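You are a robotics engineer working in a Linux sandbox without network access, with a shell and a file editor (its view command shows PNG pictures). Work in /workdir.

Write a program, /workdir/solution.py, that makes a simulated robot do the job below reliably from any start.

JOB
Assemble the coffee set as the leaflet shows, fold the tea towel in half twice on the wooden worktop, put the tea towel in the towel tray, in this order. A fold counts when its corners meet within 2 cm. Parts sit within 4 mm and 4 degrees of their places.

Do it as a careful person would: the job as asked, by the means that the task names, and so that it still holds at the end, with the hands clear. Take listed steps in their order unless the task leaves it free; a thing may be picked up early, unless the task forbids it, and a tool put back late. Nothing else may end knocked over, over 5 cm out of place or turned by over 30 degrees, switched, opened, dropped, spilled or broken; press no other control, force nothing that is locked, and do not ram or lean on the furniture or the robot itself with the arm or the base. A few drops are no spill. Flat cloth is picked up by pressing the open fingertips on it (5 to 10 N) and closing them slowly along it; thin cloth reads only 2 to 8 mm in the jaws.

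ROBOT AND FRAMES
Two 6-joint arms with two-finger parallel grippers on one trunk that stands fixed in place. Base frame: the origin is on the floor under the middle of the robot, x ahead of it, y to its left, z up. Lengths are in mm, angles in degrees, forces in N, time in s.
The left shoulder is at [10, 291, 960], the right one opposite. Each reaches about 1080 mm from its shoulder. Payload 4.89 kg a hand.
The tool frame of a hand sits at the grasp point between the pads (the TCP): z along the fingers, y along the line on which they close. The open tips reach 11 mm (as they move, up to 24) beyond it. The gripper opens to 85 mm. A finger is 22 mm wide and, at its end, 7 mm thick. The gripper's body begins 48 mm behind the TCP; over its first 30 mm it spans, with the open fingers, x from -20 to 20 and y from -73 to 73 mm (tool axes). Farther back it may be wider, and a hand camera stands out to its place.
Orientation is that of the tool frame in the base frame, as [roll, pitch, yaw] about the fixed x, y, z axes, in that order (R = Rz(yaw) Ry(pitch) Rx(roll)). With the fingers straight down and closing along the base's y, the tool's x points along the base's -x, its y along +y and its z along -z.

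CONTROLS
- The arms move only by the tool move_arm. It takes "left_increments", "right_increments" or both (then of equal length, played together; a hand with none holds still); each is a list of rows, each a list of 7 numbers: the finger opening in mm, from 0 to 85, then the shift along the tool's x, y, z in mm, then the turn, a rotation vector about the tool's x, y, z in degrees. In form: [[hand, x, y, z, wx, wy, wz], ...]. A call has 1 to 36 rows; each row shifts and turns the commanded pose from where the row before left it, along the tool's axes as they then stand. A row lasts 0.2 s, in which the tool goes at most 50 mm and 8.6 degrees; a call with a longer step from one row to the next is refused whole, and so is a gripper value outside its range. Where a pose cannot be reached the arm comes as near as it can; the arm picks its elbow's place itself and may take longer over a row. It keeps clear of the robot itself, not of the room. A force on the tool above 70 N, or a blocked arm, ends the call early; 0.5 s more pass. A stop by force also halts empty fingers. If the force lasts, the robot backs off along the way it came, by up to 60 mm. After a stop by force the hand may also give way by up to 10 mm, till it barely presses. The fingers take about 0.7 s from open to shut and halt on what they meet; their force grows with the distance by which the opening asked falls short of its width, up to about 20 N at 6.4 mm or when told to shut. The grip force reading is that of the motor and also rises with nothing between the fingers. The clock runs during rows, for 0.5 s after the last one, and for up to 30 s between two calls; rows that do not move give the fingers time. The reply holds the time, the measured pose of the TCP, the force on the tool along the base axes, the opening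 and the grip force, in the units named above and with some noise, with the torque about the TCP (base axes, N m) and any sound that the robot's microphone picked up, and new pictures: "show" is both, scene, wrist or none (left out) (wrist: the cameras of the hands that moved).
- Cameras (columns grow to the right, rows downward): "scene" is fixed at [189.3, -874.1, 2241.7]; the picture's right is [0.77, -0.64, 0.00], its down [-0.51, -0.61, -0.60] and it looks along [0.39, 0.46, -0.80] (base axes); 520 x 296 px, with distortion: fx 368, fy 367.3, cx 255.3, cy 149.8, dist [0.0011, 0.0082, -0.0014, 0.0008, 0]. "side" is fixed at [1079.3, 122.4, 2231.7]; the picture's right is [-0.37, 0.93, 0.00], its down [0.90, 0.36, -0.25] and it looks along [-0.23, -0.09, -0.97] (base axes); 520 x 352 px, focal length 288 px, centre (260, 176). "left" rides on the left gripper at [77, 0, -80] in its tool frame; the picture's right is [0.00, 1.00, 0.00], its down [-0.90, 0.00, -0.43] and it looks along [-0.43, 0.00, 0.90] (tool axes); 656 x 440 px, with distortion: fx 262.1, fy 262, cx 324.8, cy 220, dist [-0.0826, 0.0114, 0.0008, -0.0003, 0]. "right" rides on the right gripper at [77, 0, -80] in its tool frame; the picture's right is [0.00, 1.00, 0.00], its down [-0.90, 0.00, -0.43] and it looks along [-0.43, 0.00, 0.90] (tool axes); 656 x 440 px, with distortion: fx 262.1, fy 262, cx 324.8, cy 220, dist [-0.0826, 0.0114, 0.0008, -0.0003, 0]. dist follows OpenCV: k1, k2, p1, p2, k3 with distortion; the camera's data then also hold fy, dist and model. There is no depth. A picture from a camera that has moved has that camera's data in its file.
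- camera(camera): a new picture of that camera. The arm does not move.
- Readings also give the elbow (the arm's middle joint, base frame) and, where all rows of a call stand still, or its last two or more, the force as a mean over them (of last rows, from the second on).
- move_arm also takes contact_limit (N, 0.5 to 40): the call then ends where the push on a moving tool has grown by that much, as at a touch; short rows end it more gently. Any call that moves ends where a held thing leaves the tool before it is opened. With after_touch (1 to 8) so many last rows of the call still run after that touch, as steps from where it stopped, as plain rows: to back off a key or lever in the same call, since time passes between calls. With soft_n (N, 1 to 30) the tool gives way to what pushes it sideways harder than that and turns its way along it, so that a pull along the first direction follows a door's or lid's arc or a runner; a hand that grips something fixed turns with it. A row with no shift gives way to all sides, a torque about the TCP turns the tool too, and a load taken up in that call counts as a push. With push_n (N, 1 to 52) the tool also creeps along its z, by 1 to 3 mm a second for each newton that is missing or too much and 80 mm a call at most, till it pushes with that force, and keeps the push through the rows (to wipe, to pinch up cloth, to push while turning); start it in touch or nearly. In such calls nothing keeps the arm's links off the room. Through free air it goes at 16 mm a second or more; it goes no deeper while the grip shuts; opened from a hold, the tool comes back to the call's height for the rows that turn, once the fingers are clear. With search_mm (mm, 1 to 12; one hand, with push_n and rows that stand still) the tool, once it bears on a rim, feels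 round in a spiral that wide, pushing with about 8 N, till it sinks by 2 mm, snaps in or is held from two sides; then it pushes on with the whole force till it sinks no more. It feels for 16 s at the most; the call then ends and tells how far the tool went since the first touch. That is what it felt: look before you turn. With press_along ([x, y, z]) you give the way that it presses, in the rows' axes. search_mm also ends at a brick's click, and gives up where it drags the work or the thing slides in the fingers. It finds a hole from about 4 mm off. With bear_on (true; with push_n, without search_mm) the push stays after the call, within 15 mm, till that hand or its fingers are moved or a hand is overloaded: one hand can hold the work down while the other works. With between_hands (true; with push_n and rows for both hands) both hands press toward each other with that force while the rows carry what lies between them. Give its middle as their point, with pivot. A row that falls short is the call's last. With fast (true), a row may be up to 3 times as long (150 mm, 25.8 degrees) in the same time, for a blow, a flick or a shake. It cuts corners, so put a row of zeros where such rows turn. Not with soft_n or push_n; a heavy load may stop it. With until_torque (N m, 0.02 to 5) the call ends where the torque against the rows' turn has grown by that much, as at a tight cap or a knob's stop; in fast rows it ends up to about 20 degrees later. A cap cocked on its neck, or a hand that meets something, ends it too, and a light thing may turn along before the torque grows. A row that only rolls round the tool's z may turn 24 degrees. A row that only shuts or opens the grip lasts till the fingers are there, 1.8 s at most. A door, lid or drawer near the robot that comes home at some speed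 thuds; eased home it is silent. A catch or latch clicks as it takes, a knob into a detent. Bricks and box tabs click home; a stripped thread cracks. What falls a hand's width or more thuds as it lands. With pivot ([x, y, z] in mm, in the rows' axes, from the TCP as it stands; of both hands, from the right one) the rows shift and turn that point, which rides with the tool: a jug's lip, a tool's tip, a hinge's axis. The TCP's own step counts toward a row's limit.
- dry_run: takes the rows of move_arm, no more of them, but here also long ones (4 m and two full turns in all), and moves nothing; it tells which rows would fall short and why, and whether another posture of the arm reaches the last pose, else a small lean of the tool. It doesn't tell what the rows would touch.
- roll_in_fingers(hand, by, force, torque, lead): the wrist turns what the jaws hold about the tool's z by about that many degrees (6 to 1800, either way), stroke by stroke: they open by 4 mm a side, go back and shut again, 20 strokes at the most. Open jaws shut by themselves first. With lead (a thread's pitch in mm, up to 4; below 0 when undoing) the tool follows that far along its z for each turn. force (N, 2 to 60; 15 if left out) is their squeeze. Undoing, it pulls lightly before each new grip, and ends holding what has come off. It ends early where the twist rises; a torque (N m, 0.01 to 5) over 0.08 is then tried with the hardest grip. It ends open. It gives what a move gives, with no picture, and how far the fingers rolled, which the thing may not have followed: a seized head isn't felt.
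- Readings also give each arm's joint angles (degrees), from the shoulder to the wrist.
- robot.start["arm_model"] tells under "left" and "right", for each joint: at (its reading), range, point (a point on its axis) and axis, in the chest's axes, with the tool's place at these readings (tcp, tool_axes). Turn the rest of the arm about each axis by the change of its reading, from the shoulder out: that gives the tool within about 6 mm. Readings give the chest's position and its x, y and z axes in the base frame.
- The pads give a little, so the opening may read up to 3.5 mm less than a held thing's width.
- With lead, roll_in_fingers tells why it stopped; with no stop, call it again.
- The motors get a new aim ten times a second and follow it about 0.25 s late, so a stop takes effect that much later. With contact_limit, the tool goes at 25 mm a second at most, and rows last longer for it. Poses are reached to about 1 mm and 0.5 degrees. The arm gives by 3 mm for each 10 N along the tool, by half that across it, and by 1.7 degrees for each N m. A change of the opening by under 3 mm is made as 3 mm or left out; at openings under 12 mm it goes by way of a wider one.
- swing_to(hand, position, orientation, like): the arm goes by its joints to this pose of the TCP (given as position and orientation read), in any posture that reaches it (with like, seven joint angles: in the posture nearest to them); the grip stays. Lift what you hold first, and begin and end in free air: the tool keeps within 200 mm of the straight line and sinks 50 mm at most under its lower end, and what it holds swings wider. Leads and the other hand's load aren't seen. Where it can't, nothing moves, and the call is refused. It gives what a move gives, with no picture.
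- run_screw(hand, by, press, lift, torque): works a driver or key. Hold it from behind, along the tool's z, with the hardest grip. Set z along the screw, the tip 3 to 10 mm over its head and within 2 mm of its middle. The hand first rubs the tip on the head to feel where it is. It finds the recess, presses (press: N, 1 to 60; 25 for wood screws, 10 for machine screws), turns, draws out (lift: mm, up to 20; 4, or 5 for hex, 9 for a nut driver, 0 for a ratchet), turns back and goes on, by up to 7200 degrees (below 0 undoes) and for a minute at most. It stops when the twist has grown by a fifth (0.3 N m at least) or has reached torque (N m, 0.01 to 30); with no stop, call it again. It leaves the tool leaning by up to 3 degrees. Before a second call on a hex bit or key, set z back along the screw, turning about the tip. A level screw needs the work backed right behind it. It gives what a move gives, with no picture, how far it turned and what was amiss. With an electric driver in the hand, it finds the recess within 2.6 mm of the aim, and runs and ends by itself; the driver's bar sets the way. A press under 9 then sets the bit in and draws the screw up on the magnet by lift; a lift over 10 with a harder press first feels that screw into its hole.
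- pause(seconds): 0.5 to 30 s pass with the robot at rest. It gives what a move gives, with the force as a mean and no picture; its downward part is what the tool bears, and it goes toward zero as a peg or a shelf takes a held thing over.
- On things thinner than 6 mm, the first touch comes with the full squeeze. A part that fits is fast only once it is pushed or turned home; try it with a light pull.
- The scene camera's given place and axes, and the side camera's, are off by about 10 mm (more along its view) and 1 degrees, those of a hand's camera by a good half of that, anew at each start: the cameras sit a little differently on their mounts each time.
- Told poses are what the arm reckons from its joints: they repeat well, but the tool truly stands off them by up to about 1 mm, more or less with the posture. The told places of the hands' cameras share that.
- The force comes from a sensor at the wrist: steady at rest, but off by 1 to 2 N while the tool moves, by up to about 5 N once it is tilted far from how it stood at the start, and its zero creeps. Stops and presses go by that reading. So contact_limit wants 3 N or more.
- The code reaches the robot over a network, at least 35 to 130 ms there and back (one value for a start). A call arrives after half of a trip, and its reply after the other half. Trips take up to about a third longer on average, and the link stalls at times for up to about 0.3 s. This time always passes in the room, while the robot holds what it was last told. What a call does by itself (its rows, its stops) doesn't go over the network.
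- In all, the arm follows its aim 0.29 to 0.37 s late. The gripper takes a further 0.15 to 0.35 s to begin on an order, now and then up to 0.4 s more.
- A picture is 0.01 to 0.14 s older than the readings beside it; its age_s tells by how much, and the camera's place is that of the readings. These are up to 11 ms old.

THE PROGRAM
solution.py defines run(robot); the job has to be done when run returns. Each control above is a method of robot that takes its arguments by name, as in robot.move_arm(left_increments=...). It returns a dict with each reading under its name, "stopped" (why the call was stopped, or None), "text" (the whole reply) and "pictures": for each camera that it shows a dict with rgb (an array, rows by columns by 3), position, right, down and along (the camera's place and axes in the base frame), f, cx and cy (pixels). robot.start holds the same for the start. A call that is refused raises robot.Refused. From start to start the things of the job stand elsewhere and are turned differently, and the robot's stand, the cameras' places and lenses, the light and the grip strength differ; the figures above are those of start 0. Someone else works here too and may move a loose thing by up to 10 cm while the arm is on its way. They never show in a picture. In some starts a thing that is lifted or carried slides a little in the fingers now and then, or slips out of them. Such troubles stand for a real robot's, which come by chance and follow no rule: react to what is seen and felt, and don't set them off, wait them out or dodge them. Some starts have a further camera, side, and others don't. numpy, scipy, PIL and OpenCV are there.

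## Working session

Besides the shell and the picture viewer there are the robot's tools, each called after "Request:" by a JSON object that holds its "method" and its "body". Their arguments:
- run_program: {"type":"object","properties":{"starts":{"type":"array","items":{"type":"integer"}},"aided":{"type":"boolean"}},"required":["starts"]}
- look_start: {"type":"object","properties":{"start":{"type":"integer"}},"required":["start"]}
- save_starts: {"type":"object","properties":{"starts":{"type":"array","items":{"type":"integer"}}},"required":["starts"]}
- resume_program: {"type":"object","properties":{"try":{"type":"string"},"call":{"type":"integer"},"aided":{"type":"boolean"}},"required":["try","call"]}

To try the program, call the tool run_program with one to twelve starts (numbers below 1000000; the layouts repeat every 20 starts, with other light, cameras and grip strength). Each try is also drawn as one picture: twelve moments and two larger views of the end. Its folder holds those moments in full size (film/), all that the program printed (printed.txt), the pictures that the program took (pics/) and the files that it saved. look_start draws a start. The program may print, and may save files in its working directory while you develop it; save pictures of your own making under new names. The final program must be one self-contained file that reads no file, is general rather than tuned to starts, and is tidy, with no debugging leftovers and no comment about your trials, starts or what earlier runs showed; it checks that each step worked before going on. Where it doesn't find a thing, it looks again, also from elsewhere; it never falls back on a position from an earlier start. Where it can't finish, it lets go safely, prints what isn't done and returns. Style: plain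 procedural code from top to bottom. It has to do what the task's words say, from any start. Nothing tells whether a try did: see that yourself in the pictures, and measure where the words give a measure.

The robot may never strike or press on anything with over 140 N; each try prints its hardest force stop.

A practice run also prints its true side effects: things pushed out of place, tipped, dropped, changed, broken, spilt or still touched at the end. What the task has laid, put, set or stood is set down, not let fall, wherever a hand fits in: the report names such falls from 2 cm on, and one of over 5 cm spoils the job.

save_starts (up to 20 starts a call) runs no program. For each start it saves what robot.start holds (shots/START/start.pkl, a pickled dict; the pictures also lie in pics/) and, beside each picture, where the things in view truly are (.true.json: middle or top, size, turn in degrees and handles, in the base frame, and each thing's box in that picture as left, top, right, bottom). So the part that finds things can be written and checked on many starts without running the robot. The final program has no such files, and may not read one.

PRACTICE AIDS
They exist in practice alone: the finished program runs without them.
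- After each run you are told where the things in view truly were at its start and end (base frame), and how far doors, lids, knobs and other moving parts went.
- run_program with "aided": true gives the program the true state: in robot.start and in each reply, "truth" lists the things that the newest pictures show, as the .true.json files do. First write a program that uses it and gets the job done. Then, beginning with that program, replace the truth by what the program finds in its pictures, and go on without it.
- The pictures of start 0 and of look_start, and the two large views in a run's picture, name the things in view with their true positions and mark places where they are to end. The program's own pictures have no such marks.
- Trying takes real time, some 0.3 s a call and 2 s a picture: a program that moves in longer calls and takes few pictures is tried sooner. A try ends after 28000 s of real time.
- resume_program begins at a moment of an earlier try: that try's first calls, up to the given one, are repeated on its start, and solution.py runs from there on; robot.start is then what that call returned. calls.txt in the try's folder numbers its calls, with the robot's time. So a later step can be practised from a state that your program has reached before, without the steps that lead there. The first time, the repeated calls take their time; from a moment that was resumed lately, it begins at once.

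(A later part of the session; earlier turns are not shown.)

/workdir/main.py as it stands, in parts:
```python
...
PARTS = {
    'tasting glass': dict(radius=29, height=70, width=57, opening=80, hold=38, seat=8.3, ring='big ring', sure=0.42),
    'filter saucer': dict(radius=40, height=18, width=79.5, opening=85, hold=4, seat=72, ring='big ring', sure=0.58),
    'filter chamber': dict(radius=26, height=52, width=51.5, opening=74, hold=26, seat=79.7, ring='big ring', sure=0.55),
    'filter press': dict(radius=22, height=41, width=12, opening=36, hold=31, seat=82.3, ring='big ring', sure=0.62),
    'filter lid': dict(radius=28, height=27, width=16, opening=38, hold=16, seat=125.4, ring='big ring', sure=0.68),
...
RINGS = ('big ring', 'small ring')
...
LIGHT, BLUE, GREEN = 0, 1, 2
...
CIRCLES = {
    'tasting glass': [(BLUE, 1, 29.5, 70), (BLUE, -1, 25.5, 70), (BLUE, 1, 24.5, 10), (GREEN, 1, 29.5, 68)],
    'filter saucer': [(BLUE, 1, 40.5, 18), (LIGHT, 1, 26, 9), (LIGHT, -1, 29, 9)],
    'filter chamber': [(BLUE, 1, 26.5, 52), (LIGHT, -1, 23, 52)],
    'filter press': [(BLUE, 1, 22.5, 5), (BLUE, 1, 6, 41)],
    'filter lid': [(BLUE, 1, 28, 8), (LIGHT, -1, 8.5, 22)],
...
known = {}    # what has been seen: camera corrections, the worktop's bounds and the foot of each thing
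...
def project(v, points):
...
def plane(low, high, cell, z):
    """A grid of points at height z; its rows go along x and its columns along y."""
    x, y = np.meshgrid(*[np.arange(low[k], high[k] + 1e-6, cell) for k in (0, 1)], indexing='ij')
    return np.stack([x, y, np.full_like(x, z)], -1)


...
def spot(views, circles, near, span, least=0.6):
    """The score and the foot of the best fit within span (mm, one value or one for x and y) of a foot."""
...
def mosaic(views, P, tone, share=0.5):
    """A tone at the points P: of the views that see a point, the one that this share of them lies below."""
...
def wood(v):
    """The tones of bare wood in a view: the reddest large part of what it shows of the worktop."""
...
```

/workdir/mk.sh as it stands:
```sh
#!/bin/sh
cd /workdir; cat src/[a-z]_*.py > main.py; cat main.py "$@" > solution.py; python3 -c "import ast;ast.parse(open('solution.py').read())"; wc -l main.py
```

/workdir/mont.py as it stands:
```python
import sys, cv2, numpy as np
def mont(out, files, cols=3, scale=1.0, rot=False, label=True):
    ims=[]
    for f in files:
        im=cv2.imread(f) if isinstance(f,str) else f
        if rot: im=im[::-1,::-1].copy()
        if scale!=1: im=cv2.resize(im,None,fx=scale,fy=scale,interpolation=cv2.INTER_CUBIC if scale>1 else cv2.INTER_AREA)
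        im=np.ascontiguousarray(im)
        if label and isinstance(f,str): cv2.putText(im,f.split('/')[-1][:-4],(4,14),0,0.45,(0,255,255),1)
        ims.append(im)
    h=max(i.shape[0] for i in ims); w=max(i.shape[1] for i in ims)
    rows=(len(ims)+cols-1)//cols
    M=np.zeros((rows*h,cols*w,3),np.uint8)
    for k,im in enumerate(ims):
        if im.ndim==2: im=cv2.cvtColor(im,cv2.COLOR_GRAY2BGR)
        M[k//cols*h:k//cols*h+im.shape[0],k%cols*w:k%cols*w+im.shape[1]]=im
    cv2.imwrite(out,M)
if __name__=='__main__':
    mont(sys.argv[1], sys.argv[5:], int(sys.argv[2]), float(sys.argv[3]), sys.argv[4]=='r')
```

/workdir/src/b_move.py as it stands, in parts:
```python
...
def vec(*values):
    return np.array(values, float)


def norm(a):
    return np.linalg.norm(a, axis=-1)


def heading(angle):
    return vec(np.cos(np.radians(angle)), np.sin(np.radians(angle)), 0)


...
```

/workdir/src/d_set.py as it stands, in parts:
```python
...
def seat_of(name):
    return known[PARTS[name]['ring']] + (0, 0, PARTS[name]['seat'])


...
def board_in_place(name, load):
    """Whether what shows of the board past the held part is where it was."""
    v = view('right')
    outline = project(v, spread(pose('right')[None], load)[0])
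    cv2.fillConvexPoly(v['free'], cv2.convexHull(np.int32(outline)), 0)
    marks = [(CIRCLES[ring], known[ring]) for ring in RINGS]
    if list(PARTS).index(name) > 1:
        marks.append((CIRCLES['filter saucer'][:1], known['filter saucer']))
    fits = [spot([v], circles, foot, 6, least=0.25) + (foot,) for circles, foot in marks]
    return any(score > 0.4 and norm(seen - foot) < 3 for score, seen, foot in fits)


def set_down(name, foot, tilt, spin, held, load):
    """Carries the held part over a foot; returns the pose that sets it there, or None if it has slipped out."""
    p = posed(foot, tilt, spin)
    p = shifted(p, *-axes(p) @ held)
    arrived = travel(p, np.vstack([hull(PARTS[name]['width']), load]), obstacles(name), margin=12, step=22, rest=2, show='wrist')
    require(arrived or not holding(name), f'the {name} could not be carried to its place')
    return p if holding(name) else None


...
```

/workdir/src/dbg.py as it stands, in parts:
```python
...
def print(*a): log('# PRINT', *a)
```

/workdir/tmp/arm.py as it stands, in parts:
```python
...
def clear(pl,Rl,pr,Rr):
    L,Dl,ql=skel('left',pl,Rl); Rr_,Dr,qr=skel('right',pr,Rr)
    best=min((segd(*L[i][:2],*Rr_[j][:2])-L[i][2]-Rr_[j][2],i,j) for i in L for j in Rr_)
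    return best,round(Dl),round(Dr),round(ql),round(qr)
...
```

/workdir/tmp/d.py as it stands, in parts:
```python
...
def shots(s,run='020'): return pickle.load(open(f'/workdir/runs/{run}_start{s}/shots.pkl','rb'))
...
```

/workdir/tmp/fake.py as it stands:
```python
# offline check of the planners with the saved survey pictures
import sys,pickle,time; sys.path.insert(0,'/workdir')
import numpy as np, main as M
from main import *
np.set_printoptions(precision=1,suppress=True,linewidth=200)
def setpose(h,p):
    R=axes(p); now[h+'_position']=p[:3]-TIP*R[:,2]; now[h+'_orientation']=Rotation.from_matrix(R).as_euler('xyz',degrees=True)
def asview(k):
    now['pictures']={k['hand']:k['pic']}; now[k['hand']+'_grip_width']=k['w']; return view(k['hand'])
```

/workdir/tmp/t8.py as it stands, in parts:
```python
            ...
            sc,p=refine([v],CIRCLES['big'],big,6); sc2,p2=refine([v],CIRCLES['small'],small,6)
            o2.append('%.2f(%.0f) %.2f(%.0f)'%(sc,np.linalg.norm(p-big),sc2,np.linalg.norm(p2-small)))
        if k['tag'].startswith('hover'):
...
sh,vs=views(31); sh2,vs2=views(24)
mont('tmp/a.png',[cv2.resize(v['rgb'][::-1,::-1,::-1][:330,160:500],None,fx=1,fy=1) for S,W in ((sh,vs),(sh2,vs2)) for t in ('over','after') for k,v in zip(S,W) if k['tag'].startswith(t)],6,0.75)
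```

```bash
cd /workdir; for s in 43 44 54; do echo == $s; grep -v 'find_part\|plan_grip\|survey\|find_board' runs/021_start$s/log.txt | awk '/False|None/' | grep -v 'True None' | cut -c1-250 | head -9; done; echo; grep -h 'calibrate' runs/021*/log.txt | cut -c1-150|head -4; grep -h 'is_seated.*True' runs/021_start4[01]/log.txt | cut -c1-200
```

```text
== 43
  42.3   play put tasting glass False stopped in row 6 (right hand): the force on the tool changed by as much as was asked; the commanded pose now lies on the row's line, as far along as the tool got ('right', '[ 803.2 -462.4  950.8    6.1   -0.     
  58.4 # board_in_place filter saucer -> False cpu 0.1 
  63.5   play put filter saucer False stopped in row 5 (right hand): the force on the tool changed by as much as was asked; the commanded pose now lies on the row's line, as far along as the tool got ('right', '[ 651.2 -367.   903.1   -0.1   -0.    -
  67.9 # put filter saucer -> False cpu 0.1 
  84.4 # look_again [filter saucer,filter chamber,filter press,filter lid,milk pot] -> None cpu 2.2 
 100.3 # board_in_place filter saucer -> False cpu 0.1 
 105.2   play put filter saucer False stopped in row 5 (right hand): the force on the tool changed by as much as was asked; the commanded pose now lies on the row's line, as far along as the tool got ('right', '[ 715.4 -335.7  903.2    0.2    0.1    
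 109.3 # put filter saucer -> False cpu 0.2 
 125.9 # look_again [filter saucer,filter chamber,filter press,filter lid,milk pot] -> None cpu 2.5 
== 44
  42.1   play put tasting glass False stopped in row 6 (right hand): the force on the tool changed by as much as was asked; the commanded pose now lies on the row's line, as far along as the tool got ('right', '[ 828.4 -352.3  951.6    0.1    0.     
  57.9 # board_in_place filter saucer -> False cpu 0.1 
  62.3   play put filter saucer False stopped in row 4 (right hand): the force on the tool changed by as much as was asked; the commanded pose now lies on the row's line, as far along as the tool got ('right', '[ 840.9 -479.1  905.7   -0.1   -0.     
  66.8 # put filter saucer -> False cpu 0.1 
  84.0 # look_again [filter saucer,filter chamber,filter press,filter lid,milk pot] -> None cpu 2.3 
  97.9 # board_in_place filter saucer -> False cpu 0.1 
 102.6   play put filter saucer False stopped in row 5 (right hand): the force on the tool changed by as much as was asked; the commanded pose now lies on the row's line, as far along as the tool got ('right', '[ 840.7 -478.8  902.5    0.3    0.1   -
 107.2 # put filter saucer -> False cpu 0.1 
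 124.4 # look_again [filter saucer,filter chamber,filter press,filter lid,milk pot] -> None cpu 2.5 
== 54
  41.9   play put tasting glass False stopped in row 6 (right hand): the force on the tool changed by as much as was asked; the commanded pose now lies on the row's line, as far along as the tool got ('right', '[ 838.9 -329.2  951.6   12.1    0.2   -
  57.4 # board_in_place filter saucer -> False cpu 0.1 
  62.4   play put filter saucer False stopped in row 5 (right hand): the force on the tool changed by as much as was asked; the commanded pose now lies on the row's line, as far along as the tool got ('right', '[ 792.3 -474.9  903.9    0.1   -0.1   -
  66.8 # put filter saucer -> False cpu 0.1 
  83.4 # look_again [filter saucer,filter chamber,filter press,filter lid,milk pot] -> None cpu 2.3 
  97.5 # board_in_place filter saucer -> False cpu 0.1 
 102.2   play put filter saucer False stopped in row 5 (right hand): the force on the tool changed by as much as was asked; the commanded pose now lies on the row's line, as far along as the tool got ('right', '[ 792.6 -475.1  902.9    0.    -0.1    
 106.5 # put filter saucer -> False cpu 0.1 
 123.0 # look_again [filter saucer,filter chamber,filter press,filter lid,milk pot] -> None cpu 2.4 

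  18.6 # calibrate -> True cpu 3.1 ('[-1.1  2.8  7.4  0.1 -0.2  0.2]', '[-5.6  1.6 -7.8 -0.3 -0.2  0.9]')
  17.8 # calibrate -> True cpu 3.1 ('[-4.  -0.9  4.9 -0.  -0.2  0.2]', '[ 2.6  2.2 -5.2 -0.  -0.4  0.3]')
  18.2 # calibrate -> True cpu 3.3 ('[ 5.2 -3.2  2.8 -0.2 -0.1  0.6]', '[ 8.3 -0.6 -2.6 -0.2  0.  -0. ]')
  17.2 # calibrate -> True cpu 3.0 ('[ 6.8  1.3 15.9 -0.6 -0.7 -0.2]', '[ 0.  -4.3  7.3 -0.4  0.   0.8]')
  48.7 # is_seated [D] tasting glass -> True cpu 0.1 seen [ 0. -1.  0.] true [ 0.5 -1.3] z[918.0, 988.0] tilt 0
  66.5 # is_seated [D] filter saucer -> True cpu 0.0 seen [0.5 0.  0. ] true [ 1.5 -0.3] z[982.0, 1000.0] tilt 0
  87.2 # is_seated [D] filter chamber -> True cpu 0.0 seen [0. 0. 0.] true [ 0.5 -1.3] z[989.0, 1041.0] tilt 0
 110.9 # is_seated [D] filter press -> True cpu 0.0 seen [ 0. -3.  0.] true [ 0.5 -3.3] z[992.0, 1033.0] tilt 0
 130.3 # is_seated [D] filter lid -> True cpu 0.0 seen [ 0. -2.  0.] true [ 0.5 -2.3] z[1035.0, 1062.0] tilt 0
 153.1 # is_seated [D] milk pot -> True cpu 0.0 seen [ 0. -1.  0.] true [ 0.2 -1.7] z[918.0, 962.0] tilt 0
  47.1 # is_seated [D] tasting glass -> True cpu 0.1 seen [ 0. -1.  0.] true [ 0.  -1.5] z[918.0, 988.0] tilt 0
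  64.1 # is_seated [D] filter saucer -> True cpu 0.1 seen [ 0.5 -0.5  0. ] true [ 1.  -0.5] z[982.0, 1000.0] tilt 0
  84.0 # is_seated [D] filter chamber -> True cpu 0.0 seen [2. 0. 0.] true [ 2.  -0.5] z[989.0, 1041.0] tilt 0
 107.3 # is_seated [D] filter press -> True cpu 0.0 seen [0.5 0.  0. ] true [ 1.  -0.5] z[992.0, 1033.0] tilt 0
 127.4 # is_seated [D] filter lid -> True cpu 0.0 seen [0. 0. 0.] true [ 0.  -0.5] z[1035.0, 1062.0] tilt 0
 146.5 # is_seated [D] milk pot -> True cpu 0.0 seen [ 1.  -0.5  0. ] true [ 1.  -0.5] z[918.0, 962.0] tilt 0
```

```bash
cd /workdir; cat >> tmp/fake.py <<'E'
import glob
def runs(no): 
    for f in sorted(glob.glob(f'/workdir/runs/{no}_start*/shots.pkl')):
        d=pickle.load(open(f,'rb')); known.clear(); known.update(d['known']); yield int(f.split('start')[1].split('/')[0]), d['shots']
sys.path.insert(0,'/workdir')
from mont import mont
E
cat > tmp/t10.py <<'E'
import sys; sys.path.insert(0,'tmp')
from fake import *
ims=[]
for s,sh in runs('021'):
    out=[];done=set()
    for k in sh:
        if k['tag'].startswith('board_in_place'):
            n=k['tag'][15:]
            if n in done: continue
            done.add(n); part=PARTS[n]; v=asview(k); p=k['pose']; foot=vec(*k['truth'][n]['centre'])-(0,0,part['height']/2)
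            load=foot+np.array([part['radius']*heading(a)+(0,0,z) for a in range(0,360,30) for z in (0,part['height'])])
            cv2.fillConvexPoly(v['free'],cv2.convexHull(np.int32(project(v,load))),0)
            marks=[(CIRCLES[r][:1],known[r]) for r in RINGS]+([(CIRCLES['filter saucer'][:1],seat_of('filter saucer'))] if list(PARTS).index(n)>1 else [])
            fits=[spot([v],c,f,6,least=0.2)+(f,) for c,f in marks]
            out.append(' '.join('%.2f(%.0f)'%(a,norm(b-c)) for a,b,c in fits))
            if n=='filter saucer' and s in (43,44,54,55): ims.append((v['rgb']*(0.5+0.5*v['free'][...,None])).astype(np.uint8)[::-1,::-1,::-1][:330,160:500])
    print(s,' | '.join(out))
mont('tmp/a.png',ims,4)
E
python3 tmp/t10.py; grep -h 'set_down' runs/021_start*/log.txt | sed 's/.*set_down \(.*\) -> .*in hand/\1/' | sort | awk 'NR%3==0' | head -30
```

```text
40 0.86(1) 0.80(0) | 0.85(1) 0.74(2) | 0.53(1) 0.87(1) 0.83(1) | 0.36(0) 0.91(1) 0.96(0) | 0.45(1) 0.92(0) 0.96(1) | 0.68(2) 0.76(1) 0.00(2)
41 0.78(2) 0.81(2) | 0.82(2) 0.81(2) | 0.50(2) 0.88(1) 0.87(2) | 0.40(2) 0.93(1) 0.92(2) | 0.47(1) 0.91(1) 0.92(2) | 0.66(2) 0.78(1) 0.04(8)
42 0.86(1) 0.95(0) | 0.89(1) 0.97(0) | 0.52(1) 0.81(0) 0.87(1) | 0.42(1) 0.93(1) 0.96(1) | 0.41(1) 0.88(0) 0.97(0) | 0.42(4) 0.89(1) 0.00(8)
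43 0.74(1) 0.00(8) | 0.80(1) 0.00(8) | 0.47(1) 0.00(4) 0.95(1) | 0.32(1) 0.00(4) 0.93(1) | 0.36(0) 0.00(5) 0.94(0) | 0.21(6) 0.68(2) 0.00(8)
44 0.79(1) 0.00(6) | 0.83(1) 0.00(2) | 0.53(1) 0.00(5) 0.87(1) | 0.34(0) 0.00(4) 0.94(1) | 0.38(1) 0.00(5) 0.95(1) | 0.67(1) 0.72(2) 0.04(6)
45 0.87(2) 0.95(1) | 0.90(2) 0.95(1) | 0.51(2) 0.94(1) 0.96(1) | 0.37(2) 0.97(0) 0.97(1) | 0.42(2) 0.96(0) 0.97(0) | 0.69(0) 0.82(1) 0.00(8)
46 0.80(2) 0.93(1) | 0.84(2) 0.94(1) | 0.52(1) 0.95(0) 0.95(1) | 0.35(1) 0.97(0) 0.96(2) | 0.42(1) 0.96(0) 0.97(2) | 0.60(3) 0.83(1) 0.00(8)
47 0.88(0) 0.74(2) | 0.86(0) 0.82(1) | 0.58(0) 0.90(0) 0.94(1) | 0.34(0) 0.94(0) 0.93(0) | 0.43(1) 0.91(0) 0.96(1) | 0.30(3) 0.76(3) 0.00(8)
48 0.85(1) 0.93(1) | 0.87(1) 0.92(1) | 0.48(0) 0.96(1) 0.94(1) | 0.36(0) 0.97(1) 0.97(0) | 0.43(2) 0.97(1) 0.97(1) | 0.51(2) 0.84(1) 0.00(6)
49 0.83(1) 0.84(0) | 0.85(2) 0.84(0) | 0.51(1) 0.93(0) 0.95(0) | 0.39(1) 0.96(0) 0.93(1) | 0.42(1) 0.95(0) 0.96(1) | 0.33(1) 0.91(0) 0.00(8)
54 0.76(2) 0.09(6) | 0.79(2) 0.00(8)
55 0.79(2) 0.92(2) | 0.84(2) 0.93(2) | 0.52(1) 0.94(1) 0.89(1) | 0.35(1) 0.95(1) 0.91(1) | 0.36(1) 0.94(1) 0.95(1) | 0.33(3) 0.88(1) 0.00(8)
filter chamber [ 0.3  0.6 22.2] held [ 0.1 -0.  22.3] tilt 0 w 51.5
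filter chamber [ 0.9 -0.6 22.2] held [-0.2  0.  21.8] tilt 1 w 51.1
filter chamber [ 3.7 -0.  22.1] held [ 2.2 -0.  22.1] tilt 1 w 52.0
filter chamber [-0.8  0.3 22.5] held [ 0.5 -0.  22.6] tilt 1 w 50.9
filter lid [ 1.2  0.2 16. ] held [ 0.2  0.  15.9] tilt 0 w 15.6
filter lid [ 5.1 -0.1 16.4] held [ 3.6  0.  17. ] tilt 0 w 15.6
filter lid [-0.8 -0.2 15.8] held [-0.3 -0.  16. ] tilt 0 w 15.7
filter lid [36.  29.9 82.3] held [ 2.  -0.  17.7] tilt 0 w 7.2
filter press [ 0.5 -1.2 31.2] held [-0.2  0.  30.9] tilt 0 w 12.1
filter press [ 1.8 -0.2 30.9] held [ 0.7 -0.  31.5] tilt 0 w 12.1
filter press [-0.6  0.2 30.8] held [ 0.1 -0.  31.2] tilt 0 w 12.2
filter saucer [ 0.1 -0.8 -6.8] held [ 0.4  0.  -6.7] tilt 1 w 79.6
filter saucer [ 0.1 -1.6 -7.2] held [ 0. -0. -7.] tilt 0 w 79.4
filter saucer [ 0.3 -1.6 -6.3] held [ 0.3  0.  -6.4] tilt 0 w 79.4
filter saucer [ 0.5 -0.4 -6. ] held [-0.1  0.  -6.3] tilt 1 w 79.6
filter saucer [ 0.9  0.5 -5.9] held [-0.1  0.  -6.3] tilt 2 w 79.6
filter saucer [ 1.3 -0.7 -6.5] held [-0.3  0.  -6.5] tilt 0 w 79.6
filter saucer [-0.2  0.6 -6.2] held [ 0.  -0.  -6.2] tilt 1 w 79.7
filter saucer [-0.3 -1.5 -7.2] held [-0.  -0.  -6.9] tilt 0 w 79.4
filter saucer [-0.9  0.3 -6. ] held [-0.2  0.  -6.2] tilt 1 w 80.2
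filter saucer [-1.2 -0.2 -5.5] held [ 0.4 -0.  -6.4] tilt 2 w 79.5
filter saucer [-2.1 -0.4 -7.7] held [-0.  -0.  -7.3] tilt 0 w 79.2
milk pot [ 0.5 -0.6 12.8] held [ 0.7 -0.  12.6] tilt 0 w 37.1
milk pot [ 0.7  0.5 13. ] held [ 0.2 -0.  12.6] tilt 1 w 36.8
milk pot [ 2.3 -0.  12.5] held [ 1.4  0.  12.4] tilt 1 w 36.7
tasting glass [ 0.5  0.3 33.4] held [ 0.  -0.  33.5] tilt 0 w 57.0
tasting glass [ 0.9 -0.4 33.3] held [ 0.1 -0.  33.8] tilt 0 w 57.2
tasting glass [ 5.2 -0.3 32.5] held [ 4.9  0.  32.7] tilt 0 w 57.3
tasting glass [-0.6  0.5 33.8] held [ 0.4  0.  33.8] tilt 1 w 56.2
```

View /workdir/tmp/a.png

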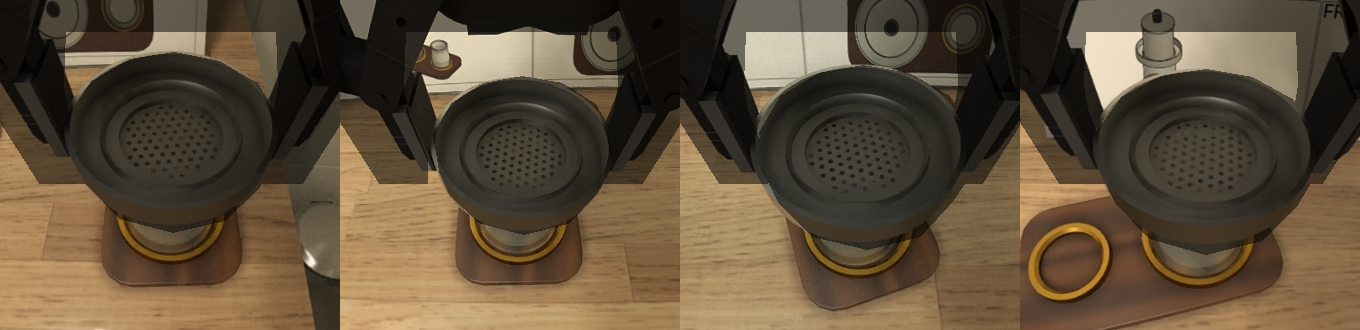

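```bash
cd /workdir; python3 - <<'E'
s=open('src/d_set.py').read()
old=s[s.index("    marks = [(CIRCLES[ring]"):s.index("def set_down")]
new='''    mark = 'filter saucer' if name in ('filter chamber', 'filter press', 'filter lid') else PARTS[name]['ring']
    score, foot = spot([v], CIRCLES[mark][:1], known[mark], 8, least=0.2)
    return score > 0.45 and norm(foot - known[mark]) < 4.5


'''
s=s.replace(old,new).replace("Whether what shows of the board past the held part is where it was.","Whether the ring or the saucer that shows past the held part is still where it was.")
open('src/d_set.py','w').write(s)
E
./mk.sh src/dbg.py
cat > tmp/t11.py <<'E'
import sys; sys.path.insert(0,'tmp')
from fake import *
ims=[]
for s,sh in runs('021'):
    vs=[asview(k) for k in sh[:10]]
    P=plane((520,-250),(1120,760),2,912)
    b=mosaic(vs,P,BLUE); g=mosaic(vs,P,GREEN); l=mosaic(vs,P,LIGHT)
    T=sh[9]['truth']; c=T['tea towel']['centre']; t=T['towel tray']; t=t.get('top',t.get('centre'))
    at=lambda a,p:np.nanmedian(a[int((p[0]-520)/2)-20:int((p[0]-520)/2)+20,int((p[1]+250)/2)-20:int((p[1]+250)/2)+20])
    print(s,'towel %.2f %.2f %.2f'%tuple(at(a,c) for a in (l,b,g)),'tray %.2f %.2f %.2f'%tuple(at(a,t) for a in (l,b,g)),'floor %.2f %.2f %.2f'%tuple(np.nanmedian(a[:20,100:300]) for a in (l,b,g)),'woodB',np.array([wood(v)[1] for v in vs])*10)
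    if s in (42,48): ims+=[np.uint8(np.clip(np.nan_to_num(a),0,255))[::-1,::-1] for a in (l*120+150,b*300+60,g*500+120)]
mont('tmp/a.png',ims,3)
E
python3 tmp/t11.py
```

```text
641 main.py
40 towel 0.31 0.37 -0.01 tray -0.59 0.57 0.32 floor -0.50 0.34 -0.02 woodB [-5.9 -7.4 -5.7 -7.4 -5.9 -7.5 -5.7 -7.7 -6.1 -7.6]
41 towel 0.34 0.38 -0.01 tray -0.63 0.59 0.32 floor -0.53 0.35 -0.01 woodB [-5.2 -6.5 -5.1 -6.5 -5.2 -6.7 -5.2 -6.7 -5.3 -6.7]
42 towel 0.33 0.39 -0.01 tray -0.66 0.53 0.30 floor -0.46 0.31 -0.02 woodB [-5.6 -5.1 -5.  -5.1 -5.6 -5.4 -5.5 -5.7 -5.8 -5.3]
43 towel 0.31 0.38 -0.01 tray -0.66 0.57 0.32 floor -0.53 0.33 -0.02 woodB [-6.4 -6.5 -6.1 -6.5 -6.5 -6.6 -6.3 -6.8 -6.6 -6.7]
44 towel 0.31 0.36 -0.01 tray -0.59 0.56 0.32 floor -0.49 0.33 -0.01 woodB [-5.2 -6.2 -4.9 -6.1 -5.1 -6.3 -5.  -6.5 -5.3 -6.2]
45 towel 0.29 0.37 -0.00 tray -0.52 0.55 0.33 floor -0.44 0.30 -0.02 woodB [-6.  -6.1 -5.9 -6.2 -5.9 -6.3 -5.9 -6.4 -6.1 -6.4]
46 towel 0.33 0.38 -0.00 tray -0.56 0.56 0.32 floor -0.52 0.32 -0.02 woodB [-6.6 -5.7 -6.3 -5.7 -6.5 -5.8 -6.5 -5.9 -6.6 -5.9]
47 towel 0.33 0.38 -0.01 tray -0.56 0.58 0.33 floor -0.43 0.33 -0.02 woodB [-6.3 -6.6 -6.2 -6.5 -6.2 -6.7 -6.2 -6.9 -6.5 -6.7]
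48 towel 0.36 0.38 -0.01 tray -0.62 0.59 0.32 floor -0.55 0.36 -0.01 woodB [-6.4 -6.2 -6.3 -6.3 -6.3 -6.5 -6.3 -6.6 -6.5 -6.6]
49 towel 0.23 0.39 0.00 tray -0.59 0.47 0.31 floor -0.51 0.25 -0.02 woodB [-5.5 -5.7 -5.3 -5.9 -5.2 -5.9 -4.9 -6.2 -5.7 -6.1]
54 towel 0.33 0.37 -0.01 tray -0.63 0.57 0.31 floor -0.54 0.32 -0.02 woodB [-5.7 -5.4 -5.6 -5.4 -5.7 -5.5 -5.7 -5.6 -5.8 -5.5]
55 towel 0.33 0.37 -0.00 tray -0.57 0.57 0.32 floor -0.54 0.32 -0.02 woodB [-5.7 -6.2 -5.4 -6.1 -5.6 -6.3 -5.6 -6.5 -5.8 -6.3]
```

View /workdir/tmp/a.png

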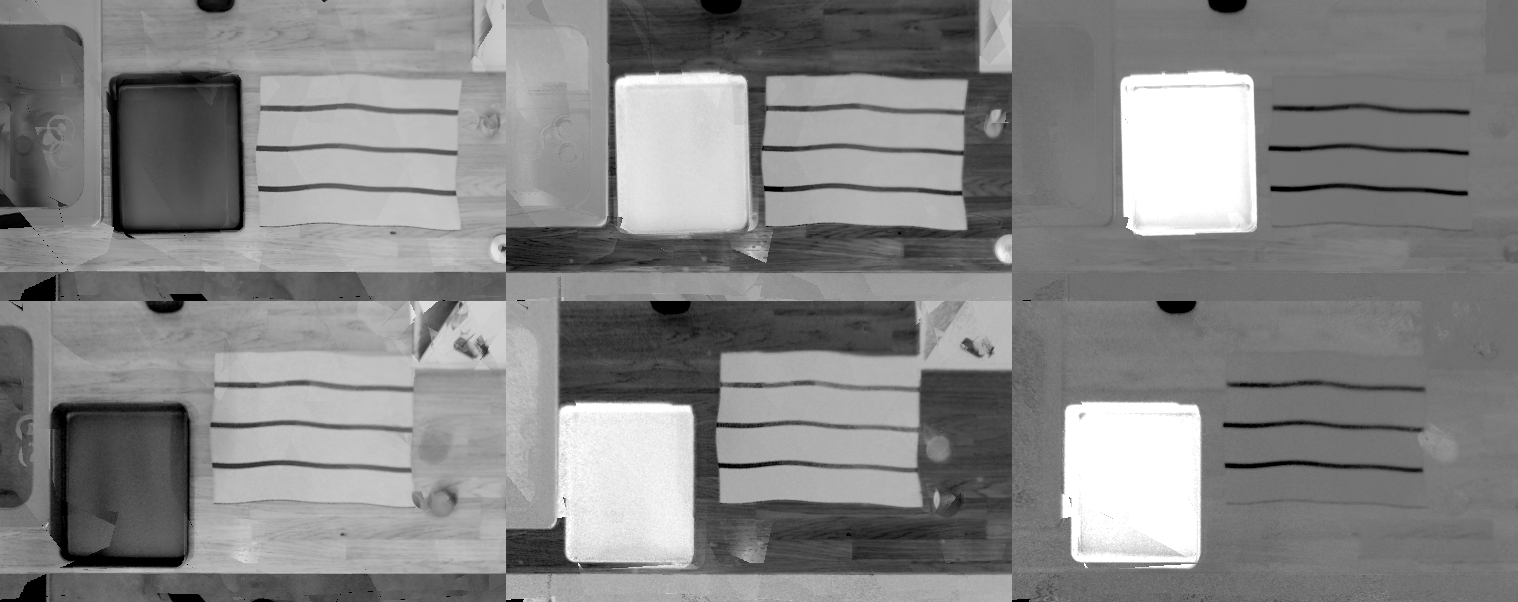

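```bash
cd /workdir; for s in 15 55 75 95 175 195 215 115 135 35 235; do echo $s; grep -h '^# \(fold2\|pinch3\|rim\|laid\|end\)' runs/019_start$s/log.txt; done; ls tmp/*.py; grep -n "transfer" runs/019_start15/*.py 2>/dev/null | tail -3
```

```text
15
# fold2 c0(-13,-111,-6) c1(+0,+1,7) c2(+3,+0,7) c3(+9,+2,11) top 26 max 9
# pinch3 c0(-11,-114,-4) c1(+1,+1,9) c2(+5,-1,8) c3(+10,+2,12) top 25 max 10
# rim c0(98,295,1) c1(+3,-4,10) c2(+7,-6,5) c3(+8,+0,13) top 152 max 9
# laid c0(98,375,5) c1(+4,+5,16) c2(+9,-1,14) c3(+8,+9,17) top 42 max 12
# end c0(98,376,5) c1(+4,+3,16) c2(+9,-2,14) c3(+8,+8,17) top 29 max 11
55
# fold2 c0(-11,-112,-5) c1(+0,+2,8) c2(-4,+1,10) c3(+5,+3,12) top 28 max 9
# pinch3 c0(-9,-95,-3) c1(+0,+2,9) c2(-3,+1,11) c3(+5,+5,13) top 27 max 9
# rim c0(102,296,1) c1(+2,-4,10) c2(+0,-6,11) c3(-2,+5,22) top 151 max 11
# laid c0(103,373,5) c1(+2,+5,16) c2(+0,+5,18) c3(-3,+21,20) top 42 max 21
# end c0(103,374,5) c1(+2,+4,16) c2(+0,+5,18) c3(-3,+20,20) top 30 max 20
75
# fold2 c0(-15,-116,-11) c1(+1,+0,5) c2(-1,+3,6) c3(+10,+4,9) top 24 max 11
# pinch3 c0(-13,-99,-7) c1(+3,+1,8) c2(+2,+2,9) c3(+12,+5,12) top 25 max 13
# rim c0(86,260,1) c1(+8,-1,12) c2(+8,-4,13) c3(+14,+2,13) top 83 max 14
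# laid c0(96,373,6) c1(+4,+9,16) c2(+9,+2,9) c3(+11,+14,15) top 40 max 18
# end c0(96,373,6) c1(+4,+9,16) c2(+9,+2,9) c3(+11,+13,15) top 28 max 17
95
# fold2 c0(-17,-113,-13) c1(+2,-2,4) c2(+0,-5,6) c3(+12,-4,10) top 26 max 13
# pinch3 c0(-15,-115,-13) c1(+2,-1,5) c2(+0,-5,6) c3(+11,-3,10) top 29 max 11
# rim c0(71,270,1) c1(+11,-3,11) c2(+10,-7,13) c3(+17,+2,14) top 102 max 17
# laid c0(80,415,5) c1(+6,-2,16) c2(+10,-6,10) c3(+16,+7,16) top 45 max 17
# end c0(80,415,5) c1(+6,-2,16) c2(+10,-6,10) c3(+16,+7,16) top 44 max 17
175
# fold2 c0(-12,-118,-5) c1(+1,+2,8) c2(-4,+5,9) c3(+3,+9,12) top 26 max 9
# pinch3 c0(-13,-117,-4) c1(+2,+1,9) c2(-3,+4,11) c3(+4,+9,15) top 26 max 10
# rim c0(225,384,208) c1(+14,-17,206) c2(+28,-29,218) c3(+49,-32,220) top 230 max 59
# laid c0(119,354,5) c1(+1,-1,17) c2(-2,+3,19) c3(+5,+7,26) top 47 max 9
# end c0(120,353,5) c1(+1,+0,16) c2(-1,+1,17) c3(+4,+7,21) top 43 max 8
195
# fold2 c0(-13,-108,-10) c1(-1,+1,5) c2(-2,-2,6) c3(+9,-2,9) top 30 max 11
# pinch3 c0(-15,-104,-6) c1(-1,-2,6) c2(+0,-6,9) c3(+10,-5,13) top 30 max 11
# rim c0(260,353,242) c1(+8,-2,249) c2(+14,-8,251) c3(+21,-7,242) top 253 max 22
# laid c0(112,361,16) c1(+3,-1,26) c2(+6,-6,29) c3(+17,-6,27) top 45 max 18
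# end c0(111,361,5) c1(+2,-1,15) c2(+6,-7,11) c3(+17,-6,13) top 43 max 18
215
# fold2 c0(-11,-114,-4) c1(-1,+2,8) c2(-2,+5,10) c3(+6,+9,12) top 21 max 11
# pinch3 c0(-12,-113,-3) c1(+0,+1,9) c2(-1,+4,11) c3(+6,+8,13) top 21 max 10
# rim c0(230,377,212) c1(+11,-11,209) c2(+20,-20,214) c3(+35,-22,213) top 226 max 41
# laid c0(112,359,7) c1(+7,-4,17) c2(+7,-3,20) c3(+18,+1,23) top 41 max 18
# end c0(112,357,5) c1(+5,-1,15) c2(+7,-1,15) c3(+16,+4,17) top 40 max 16
115
# fold2 c0(-13,-116,-11) c1(+2,+2,6) c2(-1,+2,7) c3(+4,+4,11) top 25 max 6
# pinch3 c0(-12,-116,-11) c1(+1,+2,6) c2(-2,+2,7) c3(+1,+7,11) top 24 max 7
# rim c0(89,279,1) c1(+9,-2,11) c2(+6,-3,13) c3(+4,+11,19) top 141 max 14
# laid c0(93,360,5) c1(+8,+2,17) c2(+6,+5,18) c3(+2,+21,19) top 38 max 21
# end c0(92,368,5) c1(+8,+1,17) c2(+6,+4,18) c3(+2,+20,19) top 24 max 20
135
# fold2 c0(-16,-114,-11) c1(+0,+0,4) c2(-2,+9,6) c3(+12,+0,5) top 24 max 17
# pinch3 c0(-14,-112,-10) c1(+1,+0,5) c2(-1,+8,6) c3(+13,-1,5) top 25 max 17
# rim c0(91,317,2) c1(+5,-12,20) c2(+4,-12,21) c3(+12,-13,20) top 152 max 18
# laid c0(96,461,5) c1(+3,+3,16) c2(+5,-5,12) c3(+12,-3,15) top 52 max 12
# end c0(96,461,5) c1(+3,+3,16) c2(+5,-5,12) c3(+12,-3,15) top 51 max 12
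35
# fold2 c0(-16,-115,-11) c1(+1,+0,4) c2(+1,+1,6) c3(+13,+0,9) top 25 max 13
# pinch3 c0(-16,-98,-11) c1(+1,+1,4) c2(+1,+2,6) c3(+12,+3,9) top 28 max 12
# rim c0(77,299,1) c1(+6,+1,9) c2(+6,+1,11) c3(+16,+2,15) top 146 max 16
# laid c0(79,442,5) c1(+10,+11,17) c2(+11,+11,18) c3(+20,+14,17) top 62 max 24
# end c0(79,442,5) c1(+9,+12,16) c2(+11,+12,18) c3(+20,+15,17) top 63 max 25
235
# fold2 c0(-15,-121,-10) c1(+1,+1,5) c2(-1,+3,7) c3(+5,+8,10) top 23 max 9
# pinch3 c0(-17,-120,-8) c1(+3,+1,7) c2(+1,+2,8) c3(+7,+8,11) top 23 max 11
# rim c0(231,446,174) c1(-24,-32,191) c2(-20,-41,190) c3(-11,-58,195) top 225 max 59
# laid c0(95,413,9) c1(+6,-12,5) c2(+14,-14,6) c3(+35,-47,5) top 44 max 59
# end c0(72,411,10) c1(+6,-11,5) c2(+14,-12,6) c3(+36,-47,5) top 42 max 59
tmp/arm.py
tmp/arm2.py
tmp/arm3.py
tmp/d.py
tmp/fake.py
tmp/hullview.py
tmp/lay.py
tmp/lay2.py
tmp/t1.py
tmp/t10.py
tmp/t11.py
tmp/t2.py
tmp/t3.py
tmp/t4.py
tmp/t5.py
tmp/t6.py
tmp/t7.py
tmp/t8.py
tmp/t9.py
tmp/vis0.py
266:    f, kw = [(transferG, dict(asym=1)), (transferG, dict(low=1)), (transferG, dict(o3=50, d3=36)), (transferG, dict(h=70)), (transferG, dict(o3=40, d3=22, asym=1, h=90, low=1)),
267:      (transferG, dict(tilt=25, o3=44, d3=28)), (transferG, dict(o3=56, d3=40, asym=1, low=1)),
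268:      (transferH, dict(gy=100)), (transferH, dict(gy=70)), (transferH, dict(gy=40, top=240)), (transferH, dict(gy=70, t2=30)), (transferH, dict(gy=85, t2=55, drag=10))][v]
```

```bash
cd /workdir; d=runs/019_start215/pics; ls $d/*.png | sed 's/.*\///' | tr '\n' ' '; python3 mont.py tmp/a.png 3 0.8 r $d/017_left.png $d/017_right.png $d/021_right.png $d/022_right.png $d/029_right.png $d/029_left.png $d/034_left.png $d/034_right.png $(ls $d/*_left.png | tail -1)
```

```text
000_left.png 000_right.png 000_scene.png 000_side.png 007_left.png 007_right.png 012_left.png 012_right.png 016_left.png 016_right.png 019_right.png 020_right.png 021_right.png 024_left.png 026_left.png 028_left.png 028_right.png 028_scene.png 030_left.png 032_right.png 034_left.png 034_right.png 037_left.png 038_left.png 039_left.png 041_left.png 041_scene.png 042_left.png 042_scene.png 043_left.png 043_scene.png 046_left.png [ WARN:0@0.010] global loadsave.cpp:275 findDecoder imread_('runs/019_start215/pics/017_left.png'): can't open/read file: check file path/integrity
Traceback (most recent call last):
  File "/workdir/mont.py", line 19, in <module>
    mont(sys.argv[1], sys.argv[5:], int(sys.argv[2]), float(sys.argv[3]), sys.argv[4]=='r')
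    ~~~~^^^^^^^^^^^^^^^^^^^^^^^^^^^^^^^^^^^^^^^^^^^^^^^^^^^^^^^^^^^^^^^^^^^^^^^^^^^^^^^^^^^
  File "/workdir/mont.py", line 6, in mont
    if rot: im=im[::-1,::-1].copy()
               ~~^^^^^^^^^^^
TypeError: 'NoneType' object is not subscriptable
```

View /workdir/tmp/a.png

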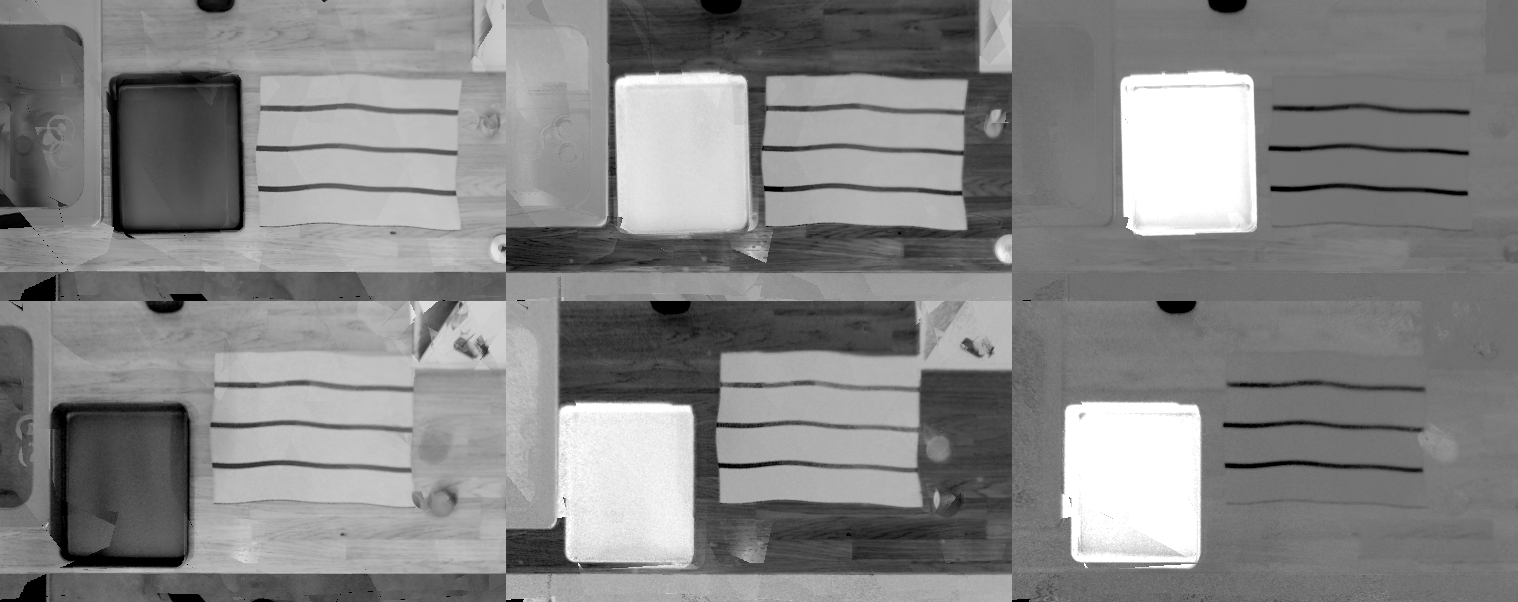

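```bash
cd /workdir; d=runs/019_start215/pics; python3 mont.py tmp/a.png 3 0.8 r $d/016_left.png $d/016_right.png $d/020_right.png $d/021_right.png $d/028_right.png $d/028_left.png $d/034_left.png $d/034_right.png $d/046_left.png
```

```text
(no output)
```

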